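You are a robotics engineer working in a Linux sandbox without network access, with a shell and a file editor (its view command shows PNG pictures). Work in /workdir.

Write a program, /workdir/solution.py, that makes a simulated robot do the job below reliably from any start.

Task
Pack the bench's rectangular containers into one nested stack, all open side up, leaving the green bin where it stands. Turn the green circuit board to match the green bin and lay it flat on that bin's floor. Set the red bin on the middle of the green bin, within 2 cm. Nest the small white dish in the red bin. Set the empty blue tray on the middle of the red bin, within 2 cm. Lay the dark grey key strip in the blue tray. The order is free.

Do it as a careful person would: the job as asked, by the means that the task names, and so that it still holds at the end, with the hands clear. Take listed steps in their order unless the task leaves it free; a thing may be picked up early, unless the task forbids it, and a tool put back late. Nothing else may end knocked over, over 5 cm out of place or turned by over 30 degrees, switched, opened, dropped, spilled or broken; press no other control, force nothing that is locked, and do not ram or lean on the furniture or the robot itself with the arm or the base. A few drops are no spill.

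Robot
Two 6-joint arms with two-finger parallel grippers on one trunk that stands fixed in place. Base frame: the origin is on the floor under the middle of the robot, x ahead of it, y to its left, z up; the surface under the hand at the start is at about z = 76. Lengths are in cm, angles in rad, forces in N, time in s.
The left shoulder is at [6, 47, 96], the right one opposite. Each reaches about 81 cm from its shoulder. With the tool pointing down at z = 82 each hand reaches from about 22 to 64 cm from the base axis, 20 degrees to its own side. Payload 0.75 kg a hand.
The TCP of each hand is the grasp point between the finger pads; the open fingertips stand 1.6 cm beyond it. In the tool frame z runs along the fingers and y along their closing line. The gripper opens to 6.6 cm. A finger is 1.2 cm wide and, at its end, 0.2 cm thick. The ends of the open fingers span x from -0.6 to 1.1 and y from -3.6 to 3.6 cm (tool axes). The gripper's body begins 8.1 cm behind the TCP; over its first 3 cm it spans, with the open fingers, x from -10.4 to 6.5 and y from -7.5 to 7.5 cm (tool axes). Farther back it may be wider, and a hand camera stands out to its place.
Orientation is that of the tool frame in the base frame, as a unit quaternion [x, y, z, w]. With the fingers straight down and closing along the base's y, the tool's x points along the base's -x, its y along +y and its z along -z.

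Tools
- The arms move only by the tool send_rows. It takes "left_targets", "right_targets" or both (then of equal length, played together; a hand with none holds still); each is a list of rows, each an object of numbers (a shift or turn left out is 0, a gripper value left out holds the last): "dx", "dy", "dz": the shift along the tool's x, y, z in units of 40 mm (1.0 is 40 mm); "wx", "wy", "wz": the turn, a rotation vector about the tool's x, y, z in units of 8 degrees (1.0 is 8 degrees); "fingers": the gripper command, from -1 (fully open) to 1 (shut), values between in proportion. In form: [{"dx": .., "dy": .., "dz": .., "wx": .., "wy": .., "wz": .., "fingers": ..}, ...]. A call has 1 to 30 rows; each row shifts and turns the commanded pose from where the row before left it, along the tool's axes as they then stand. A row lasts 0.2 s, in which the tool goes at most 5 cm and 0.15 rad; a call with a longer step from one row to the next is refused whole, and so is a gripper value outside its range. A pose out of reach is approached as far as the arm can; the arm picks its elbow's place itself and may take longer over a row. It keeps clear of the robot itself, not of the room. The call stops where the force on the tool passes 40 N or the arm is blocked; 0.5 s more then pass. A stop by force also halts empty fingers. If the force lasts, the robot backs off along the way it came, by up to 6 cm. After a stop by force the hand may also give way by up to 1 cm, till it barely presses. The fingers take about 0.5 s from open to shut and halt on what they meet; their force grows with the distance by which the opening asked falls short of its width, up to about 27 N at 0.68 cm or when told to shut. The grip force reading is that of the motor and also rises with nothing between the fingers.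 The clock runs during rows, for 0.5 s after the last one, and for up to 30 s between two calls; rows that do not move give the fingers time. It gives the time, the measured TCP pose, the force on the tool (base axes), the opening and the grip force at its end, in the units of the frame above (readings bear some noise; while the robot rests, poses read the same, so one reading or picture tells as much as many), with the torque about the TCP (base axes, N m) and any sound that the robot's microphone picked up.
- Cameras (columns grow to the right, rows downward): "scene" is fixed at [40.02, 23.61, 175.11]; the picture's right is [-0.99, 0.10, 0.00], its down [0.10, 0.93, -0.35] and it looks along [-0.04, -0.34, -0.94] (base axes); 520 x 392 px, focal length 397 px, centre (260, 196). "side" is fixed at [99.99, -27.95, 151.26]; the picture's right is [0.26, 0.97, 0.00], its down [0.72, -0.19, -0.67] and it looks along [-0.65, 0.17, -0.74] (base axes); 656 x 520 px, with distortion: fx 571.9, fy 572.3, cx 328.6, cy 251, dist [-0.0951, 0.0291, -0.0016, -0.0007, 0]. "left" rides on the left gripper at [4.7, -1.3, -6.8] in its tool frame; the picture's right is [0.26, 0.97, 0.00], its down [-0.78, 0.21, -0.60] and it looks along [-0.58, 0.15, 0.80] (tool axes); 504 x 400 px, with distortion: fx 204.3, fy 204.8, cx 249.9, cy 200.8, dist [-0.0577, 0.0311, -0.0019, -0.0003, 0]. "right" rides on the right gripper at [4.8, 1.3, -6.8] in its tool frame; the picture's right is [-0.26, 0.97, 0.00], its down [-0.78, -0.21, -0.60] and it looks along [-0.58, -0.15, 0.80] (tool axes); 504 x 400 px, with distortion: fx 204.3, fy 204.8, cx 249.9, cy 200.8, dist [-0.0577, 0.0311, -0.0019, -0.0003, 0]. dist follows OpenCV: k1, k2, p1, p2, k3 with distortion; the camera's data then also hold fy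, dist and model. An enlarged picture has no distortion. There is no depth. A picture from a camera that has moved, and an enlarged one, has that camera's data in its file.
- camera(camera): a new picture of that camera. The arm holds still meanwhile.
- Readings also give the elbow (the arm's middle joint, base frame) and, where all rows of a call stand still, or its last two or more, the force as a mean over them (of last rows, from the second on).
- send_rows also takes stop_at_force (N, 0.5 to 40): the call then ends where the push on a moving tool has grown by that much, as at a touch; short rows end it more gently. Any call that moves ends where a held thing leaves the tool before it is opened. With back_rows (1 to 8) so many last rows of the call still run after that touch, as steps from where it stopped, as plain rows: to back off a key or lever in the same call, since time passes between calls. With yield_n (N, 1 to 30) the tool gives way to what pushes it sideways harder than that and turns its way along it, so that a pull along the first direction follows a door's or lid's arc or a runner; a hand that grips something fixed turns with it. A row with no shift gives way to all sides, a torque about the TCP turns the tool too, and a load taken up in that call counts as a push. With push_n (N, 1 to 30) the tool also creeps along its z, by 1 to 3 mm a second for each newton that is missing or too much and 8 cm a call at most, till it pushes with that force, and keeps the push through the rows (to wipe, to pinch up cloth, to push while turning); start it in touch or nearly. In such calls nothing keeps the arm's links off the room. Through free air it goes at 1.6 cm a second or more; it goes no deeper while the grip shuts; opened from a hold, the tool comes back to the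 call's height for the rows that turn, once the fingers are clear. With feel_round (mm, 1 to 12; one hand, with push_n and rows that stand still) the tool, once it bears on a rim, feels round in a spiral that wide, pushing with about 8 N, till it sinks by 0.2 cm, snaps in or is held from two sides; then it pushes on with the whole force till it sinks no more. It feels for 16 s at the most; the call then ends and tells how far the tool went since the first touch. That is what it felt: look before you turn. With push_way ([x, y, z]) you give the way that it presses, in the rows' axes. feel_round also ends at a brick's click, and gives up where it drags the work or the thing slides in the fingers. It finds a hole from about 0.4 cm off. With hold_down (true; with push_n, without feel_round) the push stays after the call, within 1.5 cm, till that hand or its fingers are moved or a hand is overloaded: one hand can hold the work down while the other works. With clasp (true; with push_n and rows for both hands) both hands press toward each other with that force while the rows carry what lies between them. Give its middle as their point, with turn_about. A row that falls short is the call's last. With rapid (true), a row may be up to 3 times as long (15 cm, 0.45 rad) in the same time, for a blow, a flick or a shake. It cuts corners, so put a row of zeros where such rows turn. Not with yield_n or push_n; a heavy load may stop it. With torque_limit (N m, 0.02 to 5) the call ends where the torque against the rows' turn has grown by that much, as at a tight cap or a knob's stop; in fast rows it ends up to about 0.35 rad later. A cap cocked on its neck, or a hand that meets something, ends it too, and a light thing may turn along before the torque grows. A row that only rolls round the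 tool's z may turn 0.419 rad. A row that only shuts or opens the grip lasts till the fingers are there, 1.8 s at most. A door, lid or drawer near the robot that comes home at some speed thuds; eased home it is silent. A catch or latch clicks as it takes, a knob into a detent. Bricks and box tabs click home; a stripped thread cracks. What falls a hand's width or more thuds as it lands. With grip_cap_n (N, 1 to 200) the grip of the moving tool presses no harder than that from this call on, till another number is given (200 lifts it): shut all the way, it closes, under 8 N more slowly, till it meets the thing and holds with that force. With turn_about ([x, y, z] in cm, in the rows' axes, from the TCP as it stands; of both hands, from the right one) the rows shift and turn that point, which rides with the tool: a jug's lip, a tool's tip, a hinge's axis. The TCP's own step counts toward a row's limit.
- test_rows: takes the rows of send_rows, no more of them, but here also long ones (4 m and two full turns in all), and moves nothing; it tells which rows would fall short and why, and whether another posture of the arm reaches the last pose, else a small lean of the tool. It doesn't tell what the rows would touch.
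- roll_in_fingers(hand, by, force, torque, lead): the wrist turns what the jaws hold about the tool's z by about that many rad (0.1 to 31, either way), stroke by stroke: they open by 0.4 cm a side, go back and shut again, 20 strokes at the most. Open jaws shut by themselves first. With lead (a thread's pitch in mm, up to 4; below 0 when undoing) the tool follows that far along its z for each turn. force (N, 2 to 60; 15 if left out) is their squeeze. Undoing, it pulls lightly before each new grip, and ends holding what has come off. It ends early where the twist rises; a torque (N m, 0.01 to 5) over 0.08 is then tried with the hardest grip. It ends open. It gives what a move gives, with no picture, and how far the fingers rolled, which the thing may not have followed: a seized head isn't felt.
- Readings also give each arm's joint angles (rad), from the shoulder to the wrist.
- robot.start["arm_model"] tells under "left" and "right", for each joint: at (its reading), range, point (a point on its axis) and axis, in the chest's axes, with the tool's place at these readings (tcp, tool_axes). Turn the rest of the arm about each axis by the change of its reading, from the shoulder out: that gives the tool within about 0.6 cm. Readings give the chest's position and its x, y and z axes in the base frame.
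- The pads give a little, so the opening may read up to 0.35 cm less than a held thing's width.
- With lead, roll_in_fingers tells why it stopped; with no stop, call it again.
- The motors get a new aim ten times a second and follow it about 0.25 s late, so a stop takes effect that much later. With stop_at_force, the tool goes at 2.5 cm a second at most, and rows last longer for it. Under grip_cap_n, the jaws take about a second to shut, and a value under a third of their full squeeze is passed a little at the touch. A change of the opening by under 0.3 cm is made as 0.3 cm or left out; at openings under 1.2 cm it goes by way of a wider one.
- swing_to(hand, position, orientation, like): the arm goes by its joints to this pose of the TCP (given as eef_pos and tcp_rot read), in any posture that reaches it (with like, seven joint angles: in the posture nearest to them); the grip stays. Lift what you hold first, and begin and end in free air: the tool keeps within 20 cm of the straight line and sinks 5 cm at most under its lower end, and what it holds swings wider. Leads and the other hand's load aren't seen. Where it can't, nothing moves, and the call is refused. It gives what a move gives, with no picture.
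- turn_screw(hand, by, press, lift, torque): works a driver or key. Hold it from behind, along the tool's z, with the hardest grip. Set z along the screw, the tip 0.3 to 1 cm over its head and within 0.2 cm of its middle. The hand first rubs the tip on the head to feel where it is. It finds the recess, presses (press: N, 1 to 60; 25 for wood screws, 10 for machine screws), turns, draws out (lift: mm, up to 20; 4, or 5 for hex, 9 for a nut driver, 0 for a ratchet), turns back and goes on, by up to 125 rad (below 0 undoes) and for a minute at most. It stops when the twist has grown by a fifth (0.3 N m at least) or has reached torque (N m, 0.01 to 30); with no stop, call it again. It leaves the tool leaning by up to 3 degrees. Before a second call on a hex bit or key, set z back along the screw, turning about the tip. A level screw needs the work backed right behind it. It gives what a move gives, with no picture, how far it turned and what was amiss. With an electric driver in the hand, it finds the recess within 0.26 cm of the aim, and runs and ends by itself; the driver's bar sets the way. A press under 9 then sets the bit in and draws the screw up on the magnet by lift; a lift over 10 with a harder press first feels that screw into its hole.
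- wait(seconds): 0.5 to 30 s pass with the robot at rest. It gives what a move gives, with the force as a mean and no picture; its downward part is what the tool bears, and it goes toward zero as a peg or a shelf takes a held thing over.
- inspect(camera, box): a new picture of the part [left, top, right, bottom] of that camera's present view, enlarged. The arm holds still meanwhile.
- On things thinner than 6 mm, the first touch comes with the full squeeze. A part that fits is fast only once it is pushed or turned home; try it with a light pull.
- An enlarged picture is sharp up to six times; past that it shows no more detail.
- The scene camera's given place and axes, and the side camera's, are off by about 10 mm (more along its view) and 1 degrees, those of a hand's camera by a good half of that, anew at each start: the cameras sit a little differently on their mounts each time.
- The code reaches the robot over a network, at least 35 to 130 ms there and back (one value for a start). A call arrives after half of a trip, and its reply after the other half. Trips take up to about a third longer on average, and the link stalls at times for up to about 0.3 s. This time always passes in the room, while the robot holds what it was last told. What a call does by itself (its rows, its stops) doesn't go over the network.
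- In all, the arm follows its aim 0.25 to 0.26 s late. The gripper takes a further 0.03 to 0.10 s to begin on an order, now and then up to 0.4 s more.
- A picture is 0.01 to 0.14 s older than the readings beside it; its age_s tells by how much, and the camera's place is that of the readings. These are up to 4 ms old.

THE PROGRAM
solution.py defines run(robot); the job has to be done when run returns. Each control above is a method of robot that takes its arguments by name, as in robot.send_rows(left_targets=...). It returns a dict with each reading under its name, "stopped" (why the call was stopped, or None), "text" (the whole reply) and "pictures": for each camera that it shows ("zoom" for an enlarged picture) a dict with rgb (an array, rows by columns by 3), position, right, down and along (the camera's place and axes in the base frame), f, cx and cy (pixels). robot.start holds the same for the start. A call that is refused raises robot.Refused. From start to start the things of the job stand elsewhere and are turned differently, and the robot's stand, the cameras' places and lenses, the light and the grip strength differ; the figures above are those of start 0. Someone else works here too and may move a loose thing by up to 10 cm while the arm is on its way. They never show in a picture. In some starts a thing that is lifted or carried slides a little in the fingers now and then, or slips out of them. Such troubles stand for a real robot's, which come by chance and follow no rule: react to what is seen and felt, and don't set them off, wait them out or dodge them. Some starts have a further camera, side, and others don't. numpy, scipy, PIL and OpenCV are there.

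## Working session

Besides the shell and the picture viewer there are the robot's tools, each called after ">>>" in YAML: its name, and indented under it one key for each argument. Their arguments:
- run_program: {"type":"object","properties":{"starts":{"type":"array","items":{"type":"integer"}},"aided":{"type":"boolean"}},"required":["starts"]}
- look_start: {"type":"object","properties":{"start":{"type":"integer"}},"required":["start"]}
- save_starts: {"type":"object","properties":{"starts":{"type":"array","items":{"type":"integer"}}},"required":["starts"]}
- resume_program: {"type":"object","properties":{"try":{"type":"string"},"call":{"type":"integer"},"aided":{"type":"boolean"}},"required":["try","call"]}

Start 0 reads:
clock: 0.0
left_eef_pos: [35.23, 3.84, 100.4]
left_tcp_rot: [0.001, 1.0, 0.006, -0.004]
left_wrist_force: [0.0, 0.5, -0.4]
left_torque: [-0.01, -0.01, -0.01]
left_width: 6.61
left_finger_force: 0.2
left_joint angles: [0.976, 0.639, 0.0, 0.803, 0.0, 1.716, 0.974]
left_elbow: [18.71, 28.2, 116.5]
right_eef_pos: [35.89, -41.11, 110.94]
right_tcp_rot: [-0.001, 1.0, 0.0, -0.003]
right_wrist_force: [1.0, 0.4, 0.5]
right_torque: [-0.03, 0.06, 0.02]
right_width: 6.61
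right_finger_force: 0.1
right_joint angles: [0.195, -0.166, 0.0, 1.592, 0.0, 1.721, 0.192]
right_elbow: [6.89, -46.8, 126.62]
chest position: [-0.0, 0.02, 95.99]
chest axes: [[1.0, -0.0002, 0.0], [0.0002, 1.0, 0.0], [0.0, 0.0, 1.0]]
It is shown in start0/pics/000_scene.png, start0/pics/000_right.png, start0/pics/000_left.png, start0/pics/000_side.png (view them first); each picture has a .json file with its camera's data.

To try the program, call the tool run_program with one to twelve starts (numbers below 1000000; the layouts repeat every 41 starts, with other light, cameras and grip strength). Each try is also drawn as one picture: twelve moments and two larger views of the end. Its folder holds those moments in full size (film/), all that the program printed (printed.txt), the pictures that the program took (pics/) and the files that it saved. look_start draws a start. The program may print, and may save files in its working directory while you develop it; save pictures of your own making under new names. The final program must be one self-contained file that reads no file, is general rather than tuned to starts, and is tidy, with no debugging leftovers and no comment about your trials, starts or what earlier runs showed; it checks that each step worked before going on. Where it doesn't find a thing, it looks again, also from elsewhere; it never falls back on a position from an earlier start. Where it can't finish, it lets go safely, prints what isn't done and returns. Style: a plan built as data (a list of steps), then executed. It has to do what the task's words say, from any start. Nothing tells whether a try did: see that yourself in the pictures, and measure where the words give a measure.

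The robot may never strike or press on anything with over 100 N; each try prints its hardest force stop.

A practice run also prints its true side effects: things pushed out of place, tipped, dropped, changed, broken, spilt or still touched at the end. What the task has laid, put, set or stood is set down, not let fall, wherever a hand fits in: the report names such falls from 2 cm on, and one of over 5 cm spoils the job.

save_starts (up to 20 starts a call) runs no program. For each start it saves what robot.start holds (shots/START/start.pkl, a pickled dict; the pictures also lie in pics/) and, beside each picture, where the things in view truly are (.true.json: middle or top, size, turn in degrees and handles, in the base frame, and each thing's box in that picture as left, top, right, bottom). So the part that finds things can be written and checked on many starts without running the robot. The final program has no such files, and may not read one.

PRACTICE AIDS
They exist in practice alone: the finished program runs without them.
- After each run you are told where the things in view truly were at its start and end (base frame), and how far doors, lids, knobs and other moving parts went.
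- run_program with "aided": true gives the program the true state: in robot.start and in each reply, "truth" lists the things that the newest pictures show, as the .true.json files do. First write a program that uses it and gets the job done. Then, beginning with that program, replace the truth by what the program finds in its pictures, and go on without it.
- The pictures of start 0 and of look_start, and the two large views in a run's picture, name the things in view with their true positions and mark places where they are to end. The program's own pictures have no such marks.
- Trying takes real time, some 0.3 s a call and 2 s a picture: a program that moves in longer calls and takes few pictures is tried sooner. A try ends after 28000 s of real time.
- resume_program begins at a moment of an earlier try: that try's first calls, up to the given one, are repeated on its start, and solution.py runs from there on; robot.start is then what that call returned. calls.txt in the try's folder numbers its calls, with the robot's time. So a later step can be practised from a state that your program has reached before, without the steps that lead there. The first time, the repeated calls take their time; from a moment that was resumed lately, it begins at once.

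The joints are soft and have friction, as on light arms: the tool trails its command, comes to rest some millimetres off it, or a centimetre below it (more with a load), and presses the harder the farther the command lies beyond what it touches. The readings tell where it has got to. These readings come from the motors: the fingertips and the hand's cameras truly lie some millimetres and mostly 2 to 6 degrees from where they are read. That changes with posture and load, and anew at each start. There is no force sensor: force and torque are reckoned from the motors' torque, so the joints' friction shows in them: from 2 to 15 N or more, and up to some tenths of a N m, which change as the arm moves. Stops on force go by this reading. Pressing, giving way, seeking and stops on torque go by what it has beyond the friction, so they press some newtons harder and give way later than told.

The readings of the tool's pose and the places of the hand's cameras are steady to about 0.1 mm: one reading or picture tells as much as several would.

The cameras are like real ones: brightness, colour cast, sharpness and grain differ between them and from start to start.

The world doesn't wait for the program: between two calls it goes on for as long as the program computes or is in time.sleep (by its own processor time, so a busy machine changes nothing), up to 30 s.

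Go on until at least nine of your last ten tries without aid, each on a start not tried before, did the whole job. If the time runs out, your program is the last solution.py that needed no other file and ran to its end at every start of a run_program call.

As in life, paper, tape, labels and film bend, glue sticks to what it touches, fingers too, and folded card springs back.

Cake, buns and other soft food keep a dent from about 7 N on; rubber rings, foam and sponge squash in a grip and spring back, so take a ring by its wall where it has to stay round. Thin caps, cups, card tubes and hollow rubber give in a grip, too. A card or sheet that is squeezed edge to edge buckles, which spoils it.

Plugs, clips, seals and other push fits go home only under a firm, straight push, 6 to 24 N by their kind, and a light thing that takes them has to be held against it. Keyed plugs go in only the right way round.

```bash
cd /workdir; ls -laR . | head -50; nproc; free -g; python3 -c "import numpy, scipy, cv2, PIL, sys; print(sys.version, numpy.__version__, scipy.__version__, cv2.__version__, PIL.__version__)"; pip list 2>/dev/null
```

```text
.:
total 16
drwxr-xr-x  4 agent agent 4096 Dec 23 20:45 .
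drwxr-xr-x 22 root  root  4096 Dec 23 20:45 ..
drwxr-xr-x  2 agent agent 4096 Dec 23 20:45 pics
drwxr-xr-x  3 agent agent 4096 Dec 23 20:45 start0

./pics:
total 8
drwxr-xr-x 2 agent agent 4096 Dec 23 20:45 .
drwxr-xr-x 4 agent agent 4096 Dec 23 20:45 ..

./start0:
total 12
drwxr-xr-x 3 agent agent 4096 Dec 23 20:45 .
drwxr-xr-x 4 agent agent 4096 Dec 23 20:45 ..
drwxr-xr-x 2 agent agent 4096 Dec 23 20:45 pics

./start0/pics:
total 1400
drwxr-xr-x 2 agent agent   4096 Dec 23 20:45 .
drwxr-xr-x 3 agent agent   4096 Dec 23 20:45 ..
-rw-r--r-- 1 agent agent    275 Jan  1  1970 000_left.json
-rw-r--r-- 1 agent agent 290491 Jan  1  1970 000_left.png
-rw-r--r-- 1 agent agent    278 Jan  1  1970 000_right.json
-rw-r--r-- 1 agent agent 305065 Jan  1  1970 000_right.png
-rw-r--r-- 1 agent agent    193 Jan  1  1970 000_scene.json
-rw-r--r-- 1 agent agent 276239 Jan  1  1970 000_scene.png
-rw-r--r-- 1 agent agent    276 Jan  1  1970 000_side.json
-rw-r--r-- 1 agent agent 531344 Jan  1  1970 000_side.png
2
               total        used        free      shared  buff/cache   available
Mem:               3           0           3           0           0           3
Swap:              0           0           0
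3.13.15 (main, Aug  5 2026, 12:25:43) [GCC 15.3.0] 2.3.5 1.16.1 4.12.0 12.3.0
```

View /workdir/start0/pics/000_scene.png

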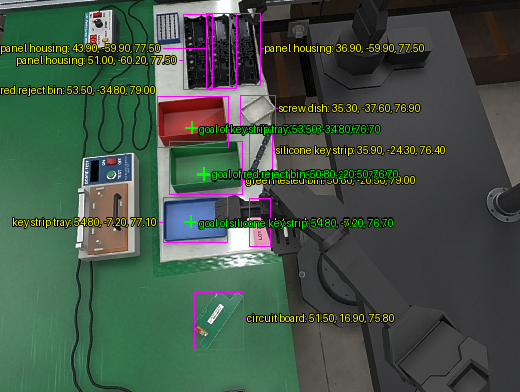

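View /workdir/start0/pics/000_side.png

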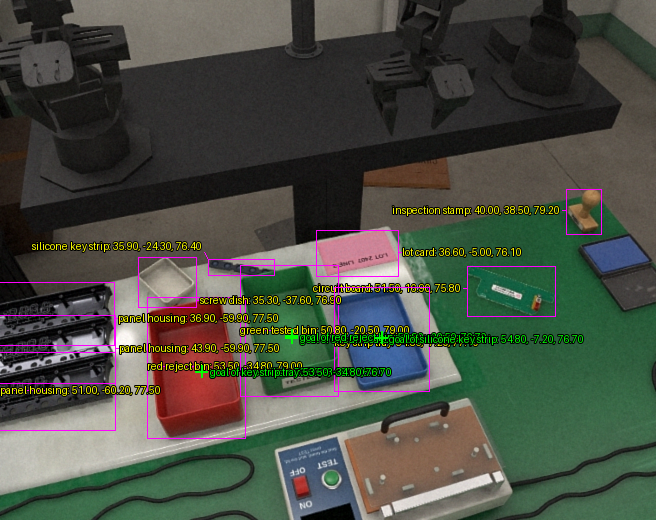

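View /workdir/start0/pics/000_left.png

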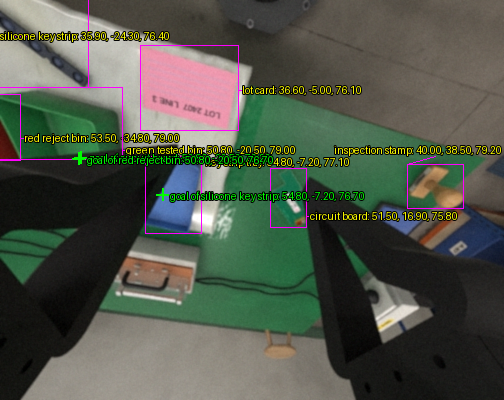

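View /workdir/start0/pics/000_right.png

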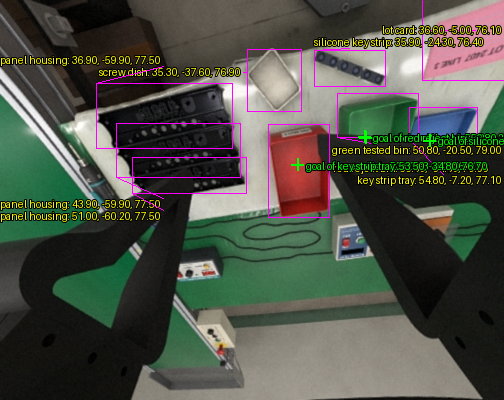

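>>> save_starts:
  starts: [0,1,2,3,4,5,6,7,8,9,10,11,12,13,14,15,16,17,18,19]

```text
shots/0: start.pkl, pics/000_scene.true.json, pics/000_right.true.json, pics/000_left.true.json, pics/000_side.true.json
shots/1: start.pkl, pics/000_scene.true.json, pics/000_right.true.json, pics/000_left.true.json, pics/000_side.true.json
shots/2: start.pkl, pics/000_scene.true.json, pics/000_right.true.json, pics/000_left.true.json, pics/000_side.true.json
shots/3: start.pkl, pics/000_scene.true.json, pics/000_right.true.json, pics/000_left.true.json, pics/000_side.true.json
shots/4: start.pkl, pics/000_scene.true.json, pics/000_right.true.json, pics/000_left.true.json, pics/000_side.true.json
shots/5: start.pkl, pics/000_scene.true.json, pics/000_right.true.json, pics/000_left.true.json, pics/000_side.true.json
shots/6: start.pkl, pics/000_scene.true.json, pics/000_right.true.json, pics/000_left.true.json, pics/000_side.true.json
shots/7: start.pkl, pics/000_scene.true.json, pics/000_right.true.json, pics/000_left.true.json, pics/000_side.true.json
shots/8: start.pkl, pics/000_scene.true.json, pics/000_right.true.json, pics/000_left.true.json, pics/000_side.true.json
shots/9: start.pkl, pics/000_scene.true.json, pics/000_right.true.json, pics/000_left.true.json, pics/000_side.true.json
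shots/10: start.pkl, pics/000_scene.true.json, pics/000_right.true.json, pics/000_left.true.json, pics/000_side.true.json
shots/11: start.pkl, pics/000_scene.true.json, pics/000_right.true.json, pics/000_left.true.json, pics/000_side.true.json
shots/12: start.pkl, pics/000_scene.true.json, pics/000_right.true.json, pics/000_left.true.json, pics/000_side.true.json
shots/13: start.pkl, pics/000_scene.true.json, pics/000_right.true.json, pics/000_left.true.json, pics/000_side.true.json
shots/14: start.pkl, pics/000_scene.true.json, pics/000_right.true.json, pics/000_left.true.json, pics/000_side.true.json
shots/15: start.pkl, pics/000_scene.true.json, pics/000_right.true.json, pics/000_left.true.json, pics/000_side.true.json
shots/16: start.pkl, pics/000_scene.true.json, pics/000_right.true.json, pics/000_left.true.json, pics/000_side.true.json
shots/17: start.pkl, pics/000_scene.true.json, pics/000_right.true.json, pics/000_left.true.json, pics/000_side.true.json
shots/18: start.pkl, pics/000_scene.true.json, pics/000_right.true.json, pics/000_left.true.json, pics/000_side.true.json
shots/19: start.pkl, pics/000_scene.true.json, pics/000_right.true.json, pics/000_left.true.json, pics/000_side.true.json
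```

```bash
cd /workdir; for f in start0/pics/*.json; do echo $f; cat $f; echo; done
```

```text
start0/pics/000_left.json
{"position": [30.52, 2.52, 107.16], "right": [-0.2547, 0.9669, 0.0153], "down": [0.7806, 0.1963, 0.5934], "along": [0.5708, 0.1632, -0.8047], "f": 204.3, "cx": 249.9, "cy": 200.8, "fy": 204.8, "dist": [-0.0577, 0.0311, -0.0019, -0.0003, 0], "model": "radial", "age_s": 0.046}
start0/pics/000_right.json
{"position": [31.09, -39.85, 117.81], "right": [0.2537, 0.9673, -0.001], "down": [0.7794, -0.2038, 0.5925], "along": [0.5729, -0.1511, -0.8056], "f": 204.3, "cx": 249.9, "cy": 200.8, "fy": 204.8, "dist": [-0.0577, 0.0311, -0.0019, -0.0003, 0], "model": "radial", "age_s": 0.022}
start0/pics/000_scene.json
{"position": [40.02, 23.61, 175.11], "right": [-0.9948, 0.1021, 0.0], "down": [0.0958, 0.933, -0.3468], "along": [-0.0354, -0.345, -0.938], "f": 396.9, "cx": 260.0, "cy": 196.0, "age_s": 0.084}
start0/pics/000_side.json
{"position": [99.99, -27.95, 151.26], "right": [0.2605, 0.9655, 0.0], "down": [0.7172, -0.1935, -0.6694], "along": [-0.6463, 0.1744, -0.7429], "f": 571.9, "cx": 328.6, "cy": 251.0, "fy": 572.3, "dist": [-0.0951, 0.0291, -0.0016, -0.0007, 0], "model": "radial", "age_s": 0.105}
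```

>>> save_starts:
  starts: [20,21,22,23,24,25,26,27,28,29,30,31,32,33,34,35,36,37,38,39]

```text
shots/20: start.pkl, pics/000_scene.true.json, pics/000_right.true.json, pics/000_left.true.json, pics/000_side.true.json
shots/21: start.pkl, pics/000_scene.true.json, pics/000_right.true.json, pics/000_left.true.json, pics/000_side.true.json
shots/22: start.pkl, pics/000_scene.true.json, pics/000_right.true.json, pics/000_left.true.json, pics/000_side.true.json
shots/23: start.pkl, pics/000_scene.true.json, pics/000_right.true.json, pics/000_left.true.json, pics/000_side.true.json
shots/24: start.pkl, pics/000_scene.true.json, pics/000_right.true.json, pics/000_left.true.json, pics/000_side.true.json
shots/25: start.pkl, pics/000_scene.true.json, pics/000_right.true.json, pics/000_left.true.json, pics/000_side.true.json
shots/26: start.pkl, pics/000_scene.true.json, pics/000_right.true.json, pics/000_left.true.json, pics/000_side.true.json
shots/27: start.pkl, pics/000_scene.true.json, pics/000_right.true.json, pics/000_left.true.json, pics/000_side.true.json
shots/28: start.pkl, pics/000_scene.true.json, pics/000_right.true.json, pics/000_left.true.json, pics/000_side.true.json
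shots/29: start.pkl, pics/000_scene.true.json, pics/000_right.true.json, pics/000_left.true.json, pics/000_side.true.json
shots/30: start.pkl, pics/000_scene.true.json, pics/000_right.true.json, pics/000_left.true.json, pics/000_side.true.json
shots/31: start.pkl, pics/000_scene.true.json, pics/000_right.true.json, pics/000_left.true.json, pics/000_side.true.json
shots/32: start.pkl, pics/000_scene.true.json, pics/000_right.true.json, pics/000_left.true.json, pics/000_side.true.json
shots/33: start.pkl, pics/000_scene.true.json, pics/000_right.true.json, pics/000_left.true.json, pics/000_side.true.json
shots/34: start.pkl, pics/000_scene.true.json, pics/000_right.true.json, pics/000_left.true.json, pics/000_side.true.json
shots/35: start.pkl, pics/000_scene.true.json, pics/000_right.true.json, pics/000_left.true.json, pics/000_side.true.json
shots/36: start.pkl, pics/000_scene.true.json, pics/000_right.true.json, pics/000_left.true.json, pics/000_side.true.json
shots/37: start.pkl, pics/000_scene.true.json, pics/000_right.true.json, pics/000_left.true.json, pics/000_side.true.json
shots/38: start.pkl, pics/000_scene.true.json, pics/000_right.true.json, pics/000_left.true.json, pics/000_side.true.json
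shots/39: start.pkl, pics/000_scene.true.json, pics/000_right.true.json, pics/000_left.true.json, pics/000_side.true.json
```

```bash
cd /workdir; ls -R shots/0; cat shots/0/pics/000_scene.true.json; echo; cat shots/0/pics/000_side.true.json; python3 -c "
import pickle
d=pickle.load(open('shots/0/start.pkl','rb'))
for k,v in d.items():
    if k=='pictures':
        for c,p in v.items(): print(c,{a:(b if a!='rgb' else b.shape) for a,b in p.items()})
    else: print(k,repr(v))
"
```

```text
shots/0:
pics
start.pkl

shots/0/pics:
000_left.json
000_left.png
000_left.true.json
000_right.json
000_right.png
000_right.true.json
000_scene.json
000_scene.png
000_scene.true.json
000_side.json
000_side.png
000_side.true.json
{"time_s": 0.0, "things": [{"name": "circuit board", "centre": [51.5, 16.9, 75.8], "size": [14.8, 5.9, 1.1], "yaw": 49.0, "tilt": 0, "foot_top_z": [75.3, 76.4], "box": [194, 292, 243, 349]}, {"name": "green tested bin", "top": [50.8, -20.5, 76.2], "size": [9.8, 16.8], "yaw": 90.0}, {"name": "red reject bin", "centre": [53.5, -34.8, 79.0], "size": [11.0, 18.0, 6.0], "yaw": -90.0, "tilt": 0, "foot_top_z": [76.0, 82.0], "box": [157, 96, 228, 147]}, {"name": "green tested bin", "centre": [50.8, -20.5, 79.0], "size": [11.0, 18.0, 6.0], "yaw": 90.0, "tilt": 0, "foot_top_z": [76.0, 82.0], "box": [169, 141, 242, 194]}, {"name": "screw dish", "centre": [35.3, -37.6, 76.9], "size": [8.5, 6.0, 1.8], "yaw": -149.0, "tilt": 0, "foot_top_z": [76.0, 77.8], "box": [240, 95, 275, 125]}, {"name": "red reject bin", "top": [53.5, -34.8, 76.2], "size": [9.8, 16.8], "yaw": -90.0}, {"name": "key strip tray", "centre": [54.8, -7.2, 77.1], "size": [10.5, 16.0, 2.2], "yaw": -92.0, "tilt": 0, "foot_top_z": [76.0, 78.2], "box": [163, 197, 227, 242]}, {"name": "silicone key strip", "centre":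 [35.9, -24.3, 76.4], "size": [13.1, 1.6, 0.9], "yaw": 62.0, "tilt": 0, "foot_top_z": [76.0, 76.9], "box": [249, 132, 272, 174]}, {"name": "key strip tray", "top": [54.8, -7.2, 76.2], "size": [9.3, 14.8], "yaw": -92.0}, {"name": "lot card", "centre": [36.6, -5.0, 76.1], "size": [12.7, 7.6, 0.2], "yaw": -90.0, "tilt": 0, "foot_top_z": [76.0, 76.2], "box": [249, 198, 270, 246]}, {"name": "panel housing", "centre": [36.9, -59.9, 77.5], "size": [26.4, 7.0, 3.0], "yaw": -90.0, "tilt": 0, "foot_top_z": [76.0, 79.0], "box": [229, 13, 260, 85]}, {"name": "panel housing", "centre": [43.9, -59.9, 77.5], "size": [26.4, 7.0, 3.0], "yaw": -90.0, "tilt": 0, "foot_top_z": [76.0, 79.0], "box": [206, 13, 236, 88]}, {"name": "panel housing", "centre": [51.0, -60.2, 77.5], "size": [26.4, 7.0, 3.0], "yaw": -90.0, "tilt": 0, "foot_top_z": [76.0, 79.0], "box": [183, 14, 212, 89]}, {"name": "inspection stamp", "centre": [40.0, 38.5, 79.2], "size": [6.2, 3.2, 7.8], "yaw": 0.0, "tilt": 0, "foot_top_z": [75.3, 83.1], "handles": [[40.0, 38.5, 81.4]]}]}
{"time_s": 0.0, "things": [{"name": "circuit board", "centre": [51.5, 16.9, 75.8], "size": [14.8, 5.9, 1.1], "yaw": 49.0, "tilt": 0, "foot_top_z": [75.3, 76.4], "box": [467, 266, 555, 316]}, {"name": "green tested bin", "top": [50.8, -20.5, 76.2], "size": [9.8, 16.8], "yaw": 90.0}, {"name": "red reject bin", "centre": [53.5, -34.8, 79.0], "size": [11.0, 18.0, 6.0], "yaw": -90.0, "tilt": 0, "foot_top_z": [76.0, 82.0], "box": [147, 297, 245, 438]}, {"name": "green tested bin", "centre": [50.8, -20.5, 79.0], "size": [11.0, 18.0, 6.0], "yaw": 90.0, "tilt": 0, "foot_top_z": [76.0, 82.0], "box": [240, 265, 338, 396]}, {"name": "screw dish", "centre": [35.3, -37.6, 76.9], "size": [8.5, 6.0, 1.8], "yaw": -149.0, "tilt": 0, "foot_top_z": [76.0, 77.8], "box":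 [138, 257, 196, 307]}, {"name": "red reject bin", "top": [53.5, -34.8, 76.2], "size": [9.8, 16.8], "yaw": -90.0}, {"name": "key strip tray", "centre": [54.8, -7.2, 77.1], "size": [10.5, 16.0, 2.2], "yaw": -92.0, "tilt": 0, "foot_top_z": [76.0, 78.2], "box": [334, 287, 429, 391]}, {"name": "silicone key strip", "centre": [35.9, -24.3, 76.4], "size": [13.1, 1.6, 0.9], "yaw": 62.0, "tilt": 0, "foot_top_z": [76.0, 76.9], "box": [208, 259, 274, 275]}, {"name": "key strip tray", "top": [54.8, -7.2, 76.2], "size": [9.3, 14.8], "yaw": -92.0}, {"name": "lot card", "centre": [36.6, -5.0, 76.1], "size": [12.7, 7.6, 0.2], "yaw": -90.0, "tilt": 0, "foot_top_z": [76.0, 76.2], "box": [316, 230, 398, 276]}, {"name": "panel housing", "centre": [36.9, -59.9, 77.5], "size": [26.4, 7.0, 3.0], "yaw": -90.0, "tilt": 0, "foot_top_z": [76.0, 79.0], "box": [-19, 282, 114, 345]}, {"name": "panel housing", "centre": [43.9, -59.9, 77.5], "size": [26.4, 7.0, 3.0], "yaw": -90.0, "tilt": 0, "foot_top_z": [76.0, 79.0], "box": [-19, 315, 115, 383]}, {"name": "panel housing", "centre": [51.0, -60.2, 77.5], "size": [26.4, 7.0, 3.0], "yaw": -90.0, "tilt": 0, "foot_top_z": [76.0, 79.0], "box": [-18, 352, 115, 430]}, {"name": "inspection stamp", "centre": [40.0, 38.5, 79.2], "size": [6.2, 3.2, 7.8], "yaw": 0.0, "tilt": 0, "foot_top_z": [75.3, 83.1], "handles": [[40.0, 38.5, 81.4]], "box": [566, 189, 601, 234]}]}stopped None
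text 'clock: 0.0\nleft_eef_pos: [35.23, 3.84, 100.4]\nleft_tcp_rot: [0.001, 1.0, 0.006, -0.004]\nleft_wrist_force: [0.0, 0.5, -0.4]\nleft_torque: [-0.01, -0.01, -0.01]\nleft_width: 6.61\nleft_finger_force: 0.2\nleft_joint angles: [0.976, 0.639, 0.0, 0.803, 0.0, 1.716, 0.974]\nleft_elbow: [18.71, 28.2, 116.5]\nright_eef_pos: [35.89, -41.11, 110.94]\nright_tcp_rot: [-0.001, 1.0, 0.0, -0.003]\nright_wrist_force: [1.0, 0.4, 0.5]\nright_torque: [-0.03, 0.06, 0.02]\nright_width: 6.61\nright_finger_force: 0.1\nright_joint angles: [0.195, -0.166, 0.0, 1.592, 0.0, 1.721, 0.192]\nright_elbow: [6.89, -46.8, 126.62]\nchest position: [-0.0, 0.02, 95.99]\nchest axes: [[1.0, -0.0002, 0.0], [0.0002, 1.0, 0.0], [0.0, 0.0, 1.0]]'
clock 0.0
left_eef_pos [35.23, 3.84, 100.4]
left_tcp_rot [0.001, 1.0, 0.006, -0.004]
left_wrist_force [0.0, 0.5, -0.4]
left_torque [-0.01, -0.01, -0.01]
left_width 6.61
left_finger_force 0.2
left_joint angles [0.976, 0.639, 0.0, 0.803, 0.0, 1.716, 0.974]
left_elbow [18.71, 28.2, 116.5]
right_eef_pos [35.89, -41.11, 110.94]
right_tcp_rot [-0.001, 1.0, 0.0, -0.003]
right_wrist_force [1.0, 0.4, 0.5]
right_torque [-0.03, 0.06, 0.02]
right_width 6.61
right_finger_force 0.1
right_joint angles [0.195, -0.166, 0.0, 1.592, 0.0, 1.721, 0.192]
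right_elbow [6.89, -46.8, 126.62]
chest position [-0.0, 0.02, 95.99]
chest axes [[1.0, -0.0002, 0.0], [0.0002, 1.0, 0.0], [0.0, 0.0, 1.0]]
scene {'position': array([ 40.02,  23.61, 175.11]), 'right': array([-0.9948,  0.1021,  0.    ]), 'down': array([ 0.0958,  0.933 , -0.3468]), 'along': array([-0.0354, -0.345 , -0.938 ]), 'f': 396.9, 'cx': 260.0, 'cy': 196.0, 'age_s': 0.084, 'rgb': (392, 520, 3)}
right {'position': array([ 31.09, -39.85, 117.81]), 'right': array([ 0.2537,  0.9673, -0.001 ]), 'down': array([ 0.7794, -0.2038,  0.5925]), 'along': array([ 0.5729, -0.1511, -0.8056]), 'f': 204.3, 'cx': 249.9, 'cy': 200.8, 'fy': 204.8, 'dist': array([-0.0577,  0.0311, -0.0019, -0.0003,  0.    ]), 'model': 'radial', 'age_s': 0.022, 'rgb': (400, 504, 3)}
left {'position': array([ 30.52,   2.52, 107.16]), 'right': array([-0.2547,  0.9669,  0.0153]), 'down': array([0.7806, 0.1963, 0.5934]), 'along': array([ 0.5708,  0.1632, -0.8047]), 'f': 204.3, 'cx': 249.9, 'cy': 200.8, 'fy': 204.8, 'dist': array([-0.0577,  0.0311, -0.0019, -0.0003,  0.    ]), 'model': 'radial', 'age_s': 0.046, 'rgb': (400, 504, 3)}
side {'position': array([ 99.99, -27.95, 151.26]), 'right': array([0.2605, 0.9655, 0.    ]), 'down': array([ 0.7172, -0.1935, -0.6694]), 'along': array([-0.6463,  0.1744, -0.7429]), 'f': 571.9, 'cx': 328.6, 'cy': 251.0, 'fy': 572.3, 'dist': array([-0.0951,  0.0291, -0.0016, -0.0007,  0.    ]), 'model': 'radial', 'age_s': 0.105, 'rgb': (520, 656, 3)}
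arm_model {'left': {'at': [0.97581, 0.63931, 0.0, 0.8025, -0.00035, 1.71514, 0.97372], 'range': [[-3.05433, 3.05433], [-1.81514, 1.22173], [0.0, 0.0], [0.03491, 3.10669], [-3.05433, 3.05433], [-1.8326, 2.19911], [-3.05433, 3.05433]], 'point': [[6.0, 47.0, -4.8], [6.0, 47.0, 0.0], [6.0, 47.0, 0.0], [18.71, 28.22, 20.52], [29.83, 11.79, 23.09], [35.39, 3.58, 24.38], [35.3, 3.72, 13.91]], 'axis': [[0.0, 0.0, -1.0], [0.8281, 0.5605, 0.0], [0.0, 0.0, 0.0], [0.8281, 0.5605, 0.0], [-0.5559, 0.8213, -0.1287], [0.8281, 0.5606, 0.0004], [0.0083, -0.0129, 0.9999]], 'slides': [False, False, False, False, False, False, False], 'tcp': [35.23, 3.84, 4.41], 'tool_axes': [[-1.0, 0.0012, 0.0075], [0.0013, 0.9999, 0.0129], [-0.0075, 0.0129, -0.9999]]}, 'right': {'at': [0.1946, -0.16598, 0.0, 1.59191, 0.0007, 1.72177, 0.19199], 'range': [[-3.05433, 3.05433], [-1.81514, 1.22173], [0.0, 0.0], [0.03491, 3.10669], [-3.05433, 3.05433], [-1.8326, 2.19911], [-3.05433, 3.05433]], 'point': [[6.0, -47.0, -4.81], [6.0, -47.0, 0.0], [6.0, -47.0, 0.0], [6.9, -46.82, 30.57], [26.31, -42.99, 33.46], [36.02, -41.08, 34.91], [35.96, -41.09, 24.43]], 'axis': [[0.0, 0.0, 1.0], [-0.1934, 0.9811, 0.0], [0.0, 0.0, 0.0], [-0.1934, 0.9811, 0.0], [0.9708, 0.1914, 0.1445], [-0.1935, 0.9811, 0.0006], [-0.006, -0.0006, -1.0]], 'slides': [False, False, False, False, False, False, False], 'tcp': [35.91, -41.09, 14.93], 'tool_axes': [[-1.0, -0.0019, 0.0052], [-0.0019, 1.0, -0.0005], [-0.0052, -0.0006, -1.0]]}}
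```

>>> save_starts:
  starts: [40,41,42,43,44,45,46,47,48,49,50,51,52,53,54,55,56,57,58,59]

```text
shots/40: start.pkl, pics/000_scene.true.json, pics/000_right.true.json, pics/000_left.true.json, pics/000_side.true.json
shots/41: start.pkl, pics/000_scene.true.json, pics/000_right.true.json, pics/000_left.true.json, pics/000_side.true.json
shots/42: start.pkl, pics/000_scene.true.json, pics/000_right.true.json, pics/000_left.true.json, pics/000_side.true.json
shots/43: start.pkl, pics/000_scene.true.json, pics/000_right.true.json, pics/000_left.true.json, pics/000_side.true.json
shots/44: start.pkl, pics/000_scene.true.json, pics/000_right.true.json, pics/000_left.true.json, pics/000_side.true.json
shots/45: start.pkl, pics/000_scene.true.json, pics/000_right.true.json, pics/000_left.true.json, pics/000_side.true.json
shots/46: start.pkl, pics/000_scene.true.json, pics/000_right.true.json, pics/000_left.true.json, pics/000_side.true.json
shots/47: start.pkl, pics/000_scene.true.json, pics/000_right.true.json, pics/000_left.true.json, pics/000_side.true.json
shots/48: start.pkl, pics/000_scene.true.json, pics/000_right.true.json, pics/000_left.true.json, pics/000_side.true.json
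shots/49: start.pkl, pics/000_scene.true.json, pics/000_right.true.json, pics/000_left.true.json, pics/000_side.true.json
shots/50: start.pkl, pics/000_scene.true.json, pics/000_right.true.json, pics/000_left.true.json, pics/000_side.true.json
shots/51: start.pkl, pics/000_scene.true.json, pics/000_right.true.json, pics/000_left.true.json, pics/000_side.true.json
shots/52: start.pkl, pics/000_scene.true.json, pics/000_right.true.json, pics/000_left.true.json, pics/000_side.true.json
shots/53: start.pkl, pics/000_scene.true.json, pics/000_right.true.json, pics/000_left.true.json, pics/000_side.true.json
shots/54: start.pkl, pics/000_scene.true.json, pics/000_right.true.json, pics/000_left.true.json, pics/000_side.true.json
shots/55: start.pkl, pics/000_scene.true.json, pics/000_right.true.json, pics/000_left.true.json, pics/000_side.true.json
shots/56: start.pkl, pics/000_scene.true.json, pics/000_right.true.json, pics/000_left.true.json, pics/000_side.true.json
shots/57: start.pkl, pics/000_scene.true.json, pics/000_right.true.json, pics/000_left.true.json, pics/000_side.true.json
shots/58: start.pkl, pics/000_scene.true.json, pics/000_right.true.json, pics/000_left.true.json, pics/000_side.true.json
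shots/59: start.pkl, pics/000_scene.true.json, pics/000_right.true.json, pics/000_left.true.json, pics/000_side.true.json
```

```bash
cd /workdir; cat > summ.py <<'E'
import json,glob,pickle,os
for s in range(60):
    if not os.path.exists(f'shots/{s}/start.pkl'): continue
    th={}
    for f in glob.glob(f'shots/{s}/pics/*.true.json'):
        for t in json.load(open(f))['things']:
            if 'centre' in t: th[t['name']]=t
    d=pickle.load(open(f'shots/{s}/start.pkl','rb'))
    out=f'{s:2d} '
    for n in ['circuit board','green tested bin','red reject bin','screw dish','key strip tray','silicone key strip','lot card']:
        t=th.get(n)
        out+= f"|{n.split()[-1][:2]} {t['centre'][0]:.1f},{t['centre'][1]:.1f},{t['foot_top_z'][0]:.1f},{t['yaw']:.0f} " if t else '| none '
    print(out, 'side' in d['pictures'])
E
python3 summ.py
```

```text
 0 |bo 51.5,16.9,75.3,49 |bi 50.8,-20.5,76.0,90 |bi 53.5,-34.8,76.0,-90 |di 35.3,-37.6,76.0,-149 |tr 54.8,-7.2,76.0,-92 |st 35.9,-24.3,76.0,62 |ca 36.6,-5.0,76.0,-90  True
 1 |bo 36.5,6.0,75.3,22 |bi 50.8,-24.7,76.0,-99 |bi 47.8,-44.4,76.0,-90 |di 30.9,-40.4,76.0,159 |tr 51.5,-9.8,76.0,-92 |st 31.6,-23.0,76.0,145 |ca 31.6,-10.0,76.0,-90  True
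 2 |bo 49.1,14.1,75.3,172 |bi 58.0,-17.0,76.0,-90 |bi 60.3,-29.3,76.0,-90 |di 43.0,-27.1,76.0,4 |tr 53.7,-4.4,76.0,-92 |st 40.2,-14.3,76.0,84 |ca 41.6,0.0,76.0,-90  True
 3 |bo 49.1,16.6,75.3,120 |bi 52.3,-26.8,76.0,-2 |bi 50.5,-44.0,76.0,-90 |di 31.1,-45.2,76.0,107 |tr 53.3,-10.5,76.0,-92 |st 30.4,-28.5,76.0,-128 | none  True
 4 |bo 53.3,0.7,75.3,-105 |bi 41.0,-33.8,76.0,84 |bi 45.9,-47.2,76.0,-90 |di 30.2,-47.8,76.0,46 |tr 44.0,-16.4,76.0,-92 |st 23.8,-34.1,76.0,-99 |ca 26.6,-15.0,76.0,-90  True
 5 |bo 45.6,19.0,75.3,-159 |bi 55.8,-20.7,76.0,-90 |bi 53.6,-37.0,76.0,-90 |di 37.7,-37.3,76.0,-32 |tr 54.1,-2.5,76.0,-92 |st 37.4,-26.1,76.0,10 |ca 36.6,-5.0,76.0,-90  True
 6 |bo 43.3,19.6,75.3,-10 |bi 55.9,-21.3,76.0,104 |bi 54.2,-37.1,76.0,-90 |di 36.3,-36.1,76.0,-56 |tr 52.8,-3.6,76.0,-92 |st 39.8,-22.8,76.0,100 |ca 36.6,-5.0,76.0,-90  True
 7 |bo 45.7,20.1,75.3,32 |bi 60.6,-17.1,76.0,-173 |bi 57.7,-34.1,76.0,-90 |di 41.7,-25.2,76.0,-13 |tr 54.4,2.2,76.0,-92 |st 41.5,-16.4,76.0,-26 |ca 41.6,0.0,76.0,-90  True
 8 |bo 48.7,11.2,75.3,-167 |bi 51.7,-21.0,76.0,-85 |bi 55.0,-36.2,76.0,-90 |di 34.9,-33.5,76.0,-82 |tr 53.6,-4.7,76.0,-92 |st 32.5,-20.6,75.9,94 |ca 36.6,-5.0,76.0,-90  True
 9 |bo 58.0,15.0,75.3,-21 |bi 53.0,-22.0,76.0,-90 |bi 52.3,-36.3,76.0,-90 |di 36.1,-34.0,76.0,0 |tr 52.5,-9.6,76.0,-92 |st 37.5,-21.8,76.0,131 |ca 36.6,-5.0,76.0,-90  True
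10 |bo 54.4,28.9,75.3,-91 |bi 58.5,-15.5,76.0,-83 |bi 60.9,-30.8,76.0,-90 |di 41.0,-34.4,76.0,-49 |tr 54.2,2.3,76.0,-92 |st 40.5,-13.2,76.0,-133 |ca 41.6,0.0,76.0,-90  True
11 |bo 58.1,14.3,75.3,-35 |bi 51.0,-20.0,76.0,93 |bi 56.0,-34.6,76.0,-90 |di 41.6,-34.3,76.0,96 |tr 49.5,-2.4,76.0,-92 |st 34.4,-19.8,76.0,64 |ca 36.6,-5.0,76.0,-90  True
12 |bo 35.9,13.3,75.3,-133 |bi 48.0,-27.0,76.0,-90 |bi 50.9,-40.3,76.0,-90 |di 33.2,-42.2,76.0,-125 |tr 51.8,-11.1,76.0,-92 |st 31.3,-25.6,76.0,121 | none  True
13 |bo 47.1,5.4,75.3,47 |bi 50.3,-23.1,76.0,87 |bi 50.7,-43.1,76.0,-90 |di 34.9,-43.8,76.0,-64 |tr 50.1,-10.2,76.0,-92 |st 27.7,-36.0,75.8,90 |ca 31.6,-10.0,76.0,-90  True
14 |bo 50.1,27.1,75.3,-166 |bi 63.9,-15.5,76.0,1 |bi 44.8,-33.9,76.0,-90 |di 49.9,-17.9,76.0,111 |tr 56.2,0.8,76.0,-92 |st 45.0,-8.4,76.0,7 |ca 41.6,0.0,76.0,-90  True
15 |bo 58.1,17.4,75.3,139 |bi 58.0,-17.0,76.0,-90 |bi 58.9,-33.3,76.0,-90 |di 39.9,-30.2,76.0,-179 |tr 54.1,-4.1,76.0,-92 |st 42.7,-17.9,76.0,58 |ca 41.6,0.0,76.0,-90  True
16 |bo 57.8,18.5,75.3,41 |bi 54.6,-27.9,76.0,100 |bi 56.9,-44.5,76.0,-90 |di 40.1,-43.6,76.0,73 |tr 60.1,-11.9,76.0,-92 |st 39.8,-25.1,76.0,73 |ca 41.6,-10.0,76.0,-90  True
17 |bo 48.2,11.2,75.3,-70 |bi 45.8,-25.0,76.0,85 |bi 49.3,-44.7,76.0,-90 |di 30.9,-44.6,76.0,-160 |tr 52.4,-9.2,76.0,-92 |st 29.5,-26.0,76.0,58 |ca 31.6,-10.0,76.0,-90  True
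18 |bo 57.3,11.5,75.3,146 |bi 55.7,-21.1,76.0,-99 |bi 52.8,-36.2,76.0,-90 |di 36.0,-33.9,76.0,127 |tr 53.5,-6.8,76.0,-92 |st 38.5,-19.0,76.0,-119 |ca 36.6,-5.0,76.0,-90  True
19 |bo 40.5,13.3,75.3,152 |bi 48.4,-28.7,76.0,82 |bi 50.2,-44.0,76.0,-90 |di 34.4,-45.3,76.0,-73 |tr 51.3,-7.7,76.0,-92 |st 31.3,-30.1,76.0,-29 |ca 31.6,-10.0,76.0,-90  True
20 |bo 50.3,24.1,75.3,112 |bi 58.6,-16.6,76.0,86 |bi 59.1,-29.9,76.0,-90 |di 41.3,-30.2,76.0,19 |tr 56.8,-0.9,76.0,-92 |st 41.9,-19.9,76.0,145 |ca 41.6,0.0,76.0,-90  True
21 |bo 55.4,13.7,75.3,-119 |bi 55.9,-21.0,76.0,179 |bi 60.7,-38.9,76.0,-90 |di 40.6,-32.6,76.0,-70 |tr 54.7,-3.8,76.0,-92 |st 41.9,-19.5,76.0,-67 |ca 41.6,-5.0,76.0,-90  True
22 |bo 58.8,18.9,75.3,-134 |bi 56.3,-13.6,76.0,92 |bi 58.1,-30.4,76.0,-90 |di 41.0,-33.4,76.0,-112 |tr 54.8,3.5,76.0,-92 |st 38.8,-15.7,76.0,-99 |ca 41.6,0.0,76.0,-90  True
23 |bo 43.1,6.4,75.3,-35 |bi 45.5,-28.1,76.0,92 |bi 50.8,-41.3,76.0,-90 |di 33.0,-44.5,76.0,177 |tr 50.0,-11.6,76.0,-92 |st 29.4,-23.2,76.0,64 |ca 31.6,-10.0,76.0,-90  True
24 |bo 39.4,15.1,75.3,-71 |bi 45.7,-26.5,76.0,-4 |bi 49.9,-43.0,76.0,-90 |di 31.4,-39.0,76.0,8 |tr 53.2,-7.9,76.0,-92 |st 28.7,-27.1,76.0,-88 | none  True
25 |bo 61.0,18.9,75.3,-91 |bi 55.9,-24.1,76.0,-90 |bi 55.1,-37.4,76.0,-90 |di 35.5,-37.1,76.0,28 |tr 53.5,-4.3,76.0,-92 |st 37.7,-18.0,76.0,136 |ca 36.6,-5.0,76.0,-90  True
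26 |bo 46.2,15.9,75.3,-6 |bi 48.0,-27.0,76.0,-90 |bi 50.9,-42.5,76.0,-90 |di 35.6,-45.1,76.0,168 |tr 52.0,-10.3,76.0,-92 |st 34.0,-26.3,76.0,80 |ca 31.6,-10.0,76.0,-90  True
27 |bo 42.8,12.1,75.3,52 |bi 45.4,-28.1,76.0,84 |bi 49.4,-41.9,76.0,-90 |di 33.7,-45.2,76.0,-97 |tr 51.9,-10.9,76.0,-92 |st 33.0,-25.0,76.0,-90 |ca 31.6,-10.0,76.0,-90  True
28 |bo 37.5,16.5,75.3,50 |bi 49.3,-25.3,76.0,75 |bi 50.4,-41.9,76.0,-90 |di 32.0,-44.7,76.0,-66 |tr 52.6,-8.9,76.0,-92 |st 32.7,-28.9,76.0,90 |ca 31.6,-10.0,76.0,-90  True
29 |bo 49.3,16.5,75.3,-172 |bi 55.3,-17.8,76.0,-95 |bi 54.4,-38.8,76.0,-90 |di 35.6,-37.8,76.0,-87 |tr 56.8,-4.0,76.0,-92 |st 36.2,-20.8,76.0,49 |ca 36.6,-5.0,76.0,-90  True
30 |bo 40.1,16.2,75.3,29 |bi 45.2,-25.9,76.0,-88 |bi 47.7,-40.4,76.0,-90 |di 30.1,-41.1,76.0,-120 |tr 53.0,-9.7,76.0,-92 |st 31.4,-26.0,76.0,69 |ca 31.6,-10.0,76.0,-90  True
31 |bo 47.8,23.3,75.3,-59 |bi 53.0,-22.0,76.0,-90 |bi 56.0,-35.9,76.0,-90 |di 36.0,-38.5,76.0,93 |tr 54.7,-9.4,76.0,-92 |st 38.6,-25.9,76.0,66 |ca 36.6,-5.0,76.0,-90  True
32 |bo 38.7,8.5,75.3,-4 |bi 46.8,-29.0,76.0,-82 |bi 46.0,-43.0,76.0,-90 |di 30.4,-43.7,76.0,44 |tr 52.8,-10.0,76.0,-92 |st 32.3,-24.0,76.0,-74 |ca 31.6,-10.0,76.0,-90  True
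33 |bo 61.5,20.5,75.3,-140 |bi 57.7,-15.5,76.0,80 |bi 59.3,-32.8,76.0,-90 |di 41.0,-34.2,76.0,79 |tr 55.5,-1.2,76.0,-92 |st 41.5,-18.9,76.0,-129 | none  True
34 |bo 45.4,13.5,75.3,154 |bi 54.7,-24.4,76.0,87 |bi 54.4,-37.8,76.0,-90 |di 36.8,-40.7,76.0,171 |tr 51.3,-1.9,76.0,-92 |st 34.1,-22.5,76.0,-85 |ca 36.6,-5.0,76.0,-90  True
35 |bo 47.3,13.2,75.3,12 |bi 57.8,-15.6,76.0,111 |bi 59.8,-34.7,76.0,-90 |di 39.3,-27.5,76.0,96 |tr 54.0,0.0,76.0,-92 |st 40.7,-14.4,76.0,59 |ca 41.6,0.0,76.0,-90  True
36 |bo 44.3,11.2,75.3,99 |bi 57.2,-20.3,76.0,-95 |bi 53.1,-34.4,76.0,-90 |di 38.0,-36.1,76.0,2 |tr 53.2,-3.5,76.0,-92 |st 35.8,-21.5,76.0,134 |ca 36.6,-5.0,76.0,-90  True
37 |bo 37.9,18.0,75.3,-108 |bi 48.0,-27.0,76.0,-90 |bi 50.8,-43.4,76.0,-90 |di 32.9,-43.2,76.0,176 |tr 50.3,-14.0,76.0,-92 |st 34.5,-25.7,76.0,84 | none  True
38 |bo 39.0,15.6,75.3,178 |bi 45.2,-28.2,76.0,-79 |bi 45.8,-42.7,76.0,-90 |di 31.1,-44.7,76.0,-67 |tr 48.0,-8.9,76.0,-92 |st 33.0,-25.0,76.0,-90 | none  True
39 |bo 51.0,21.2,75.3,102 |bi 53.0,-22.0,76.0,-90 |bi 53.8,-39.7,76.0,-90 |di 35.5,-33.5,76.0,-46 |tr 57.6,-8.2,76.0,-92 |st 36.5,-20.9,76.0,144 |ca 36.6,-5.0,76.0,-90  True
40 |bo 44.4,13.6,75.3,-24 |bi 48.6,-25.5,76.0,176 |bi 47.6,-44.7,76.0,-90 |di 31.3,-45.7,76.0,1 |tr 51.9,-8.5,76.0,-92 |st 30.5,-26.9,76.0,-133 | none  True
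41 |bo 51.5,16.9,75.3,49 |bi 50.8,-20.5,76.0,90 |bi 53.5,-34.8,76.0,-90 |di 35.3,-37.6,76.0,-149 |tr 54.8,-7.2,76.0,-92 |st 35.9,-24.3,76.0,62 |ca 36.6,-5.0,76.0,-90  True
42 |bo 36.5,6.0,75.3,22 |bi 50.8,-24.7,76.0,-99 |bi 47.8,-44.4,76.0,-90 |di 30.9,-40.4,76.0,159 |tr 51.5,-9.8,76.0,-92 |st 31.6,-23.0,76.0,145 |ca 31.6,-10.0,76.0,-90  True
43 |bo 49.1,14.1,75.3,172 |bi 58.0,-17.0,76.0,-90 |bi 60.3,-29.3,76.0,-90 |di 43.0,-27.1,76.0,4 |tr 53.7,-4.4,76.0,-92 |st 40.2,-14.3,76.0,84 |ca 41.6,0.0,76.0,-90  True
44 |bo 49.1,16.6,75.3,120 |bi 52.3,-26.8,76.0,-2 |bi 50.5,-44.0,76.0,-90 |di 31.1,-45.2,76.0,107 |tr 53.3,-10.5,76.0,-92 |st 30.4,-28.5,76.0,-128 |ca 31.6,-10.0,76.0,-90  True
45 |bo 53.3,0.7,75.3,-105 |bi 41.0,-33.8,76.0,84 |bi 45.9,-47.2,76.0,-90 |di 30.2,-47.8,76.0,46 |tr 44.0,-16.4,76.0,-92 |st 23.8,-34.1,76.0,-99 | none  True
46 |bo 45.6,19.0,75.3,-159 |bi 55.8,-20.7,76.0,-91 |bi 53.6,-37.0,76.0,-90 |di 37.7,-37.3,76.0,-32 |tr 54.1,-2.5,76.0,-92 |st 37.4,-26.1,76.0,10 |ca 36.6,-5.0,76.0,-90  True
47 |bo 43.4,19.6,75.3,-10 |bi 55.9,-21.3,76.0,104 |bi 54.2,-37.1,76.0,-90 |di 36.3,-36.1,76.0,-56 |tr 52.8,-3.6,76.0,-92 |st 39.8,-22.8,76.0,100 |ca 36.6,-5.0,76.0,-90  True
48 |bo 45.7,20.1,75.3,32 |bi 60.6,-17.1,76.0,-173 |bi 57.7,-34.1,76.0,-90 |di 41.7,-25.2,76.0,-13 |tr 54.4,2.2,76.0,-92 |st 41.5,-16.4,76.0,-26 |ca 41.6,0.0,76.0,-90  True
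49 |bo 48.7,11.2,75.3,-167 |bi 51.7,-21.0,76.0,-85 |bi 55.0,-36.2,76.0,-90 |di 34.9,-33.5,76.0,-82 |tr 53.6,-4.7,76.0,-92 |st 32.5,-20.6,75.9,94 |ca 36.6,-5.0,76.0,-90  True
50 |bo 58.0,15.0,75.3,-21 |bi 53.0,-22.0,76.0,-90 |bi 52.3,-36.3,76.0,-90 |di 36.1,-34.0,76.0,0 |tr 52.5,-9.6,76.0,-92 |st 37.5,-21.8,76.0,131 |ca 36.6,-5.0,76.0,-90  True
51 |bo 54.4,28.9,75.3,-91 |bi 58.5,-15.5,76.0,-83 |bi 60.9,-30.8,76.0,-90 |di 41.0,-34.4,76.0,-49 |tr 54.2,2.3,76.0,-92 |st 40.5,-13.2,76.0,-133 |ca 41.6,0.0,76.0,-90  True
52 |bo 58.1,14.3,75.3,-35 |bi 51.0,-20.0,76.0,93 |bi 56.0,-34.6,76.0,-90 |di 41.6,-34.3,76.0,96 |tr 49.5,-2.4,76.0,-92 |st 34.4,-19.8,76.0,64 |ca 36.6,-5.0,76.0,-90  True
53 |bo 35.9,13.3,75.3,-133 |bi 48.0,-27.0,76.0,-90 |bi 50.9,-40.3,76.0,-90 |di 33.2,-42.2,76.0,-125 |tr 51.8,-11.1,76.0,-92 |st 31.3,-25.6,76.0,121 |ca 31.6,-10.0,76.0,-90  True
54 |bo 47.1,5.4,75.3,47 |bi 50.3,-23.1,76.0,87 |bi 50.7,-43.1,76.0,-90 |di 34.9,-43.8,76.0,-64 |tr 50.1,-10.2,76.0,-92 |st 27.7,-36.0,75.8,90 |ca 31.6,-10.0,76.0,-90  True
55 |bo 50.1,27.1,75.3,-166 |bi 63.9,-15.5,76.0,1 |bi 44.8,-33.9,76.0,-90 |di 49.9,-17.9,76.0,111 |tr 56.2,0.8,76.0,-92 |st 45.0,-8.4,76.0,7 |ca 41.6,0.0,76.0,-90  True
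56 |bo 58.1,17.4,75.3,139 |bi 58.0,-17.0,76.0,-90 |bi 58.9,-33.3,76.0,-90 |di 39.9,-30.2,76.0,-179 |tr 54.1,-4.1,76.0,-92 |st 42.7,-17.9,76.0,58 |ca 41.6,0.0,76.0,-90  True
57 |bo 57.8,18.5,75.3,41 |bi 54.6,-27.9,76.0,101 |bi 56.9,-44.5,76.0,-90 |di 40.1,-43.6,76.0,73 |tr 60.1,-11.9,76.0,-92 |st 39.8,-25.1,76.0,73 |ca 41.6,-10.0,76.0,-90  True
58 |bo 48.2,11.2,75.3,-70 |bi 45.8,-25.0,76.0,85 |bi 49.3,-44.7,76.0,-90 |di 30.9,-44.6,76.0,-160 |tr 52.4,-9.2,76.0,-92 |st 29.5,-26.0,76.0,58 |ca 31.6,-10.0,76.0,-90  True
59 |bo 57.3,11.5,75.3,146 |bi 55.7,-21.1,76.0,-99 |bi 52.8,-36.2,76.0,-90 |di 36.0,-33.9,76.0,127 |tr 53.5,-6.8,76.0,-92 |st 38.5,-19.0,76.0,-119 |ca 36.6,-5.0,76.0,-90  True
```

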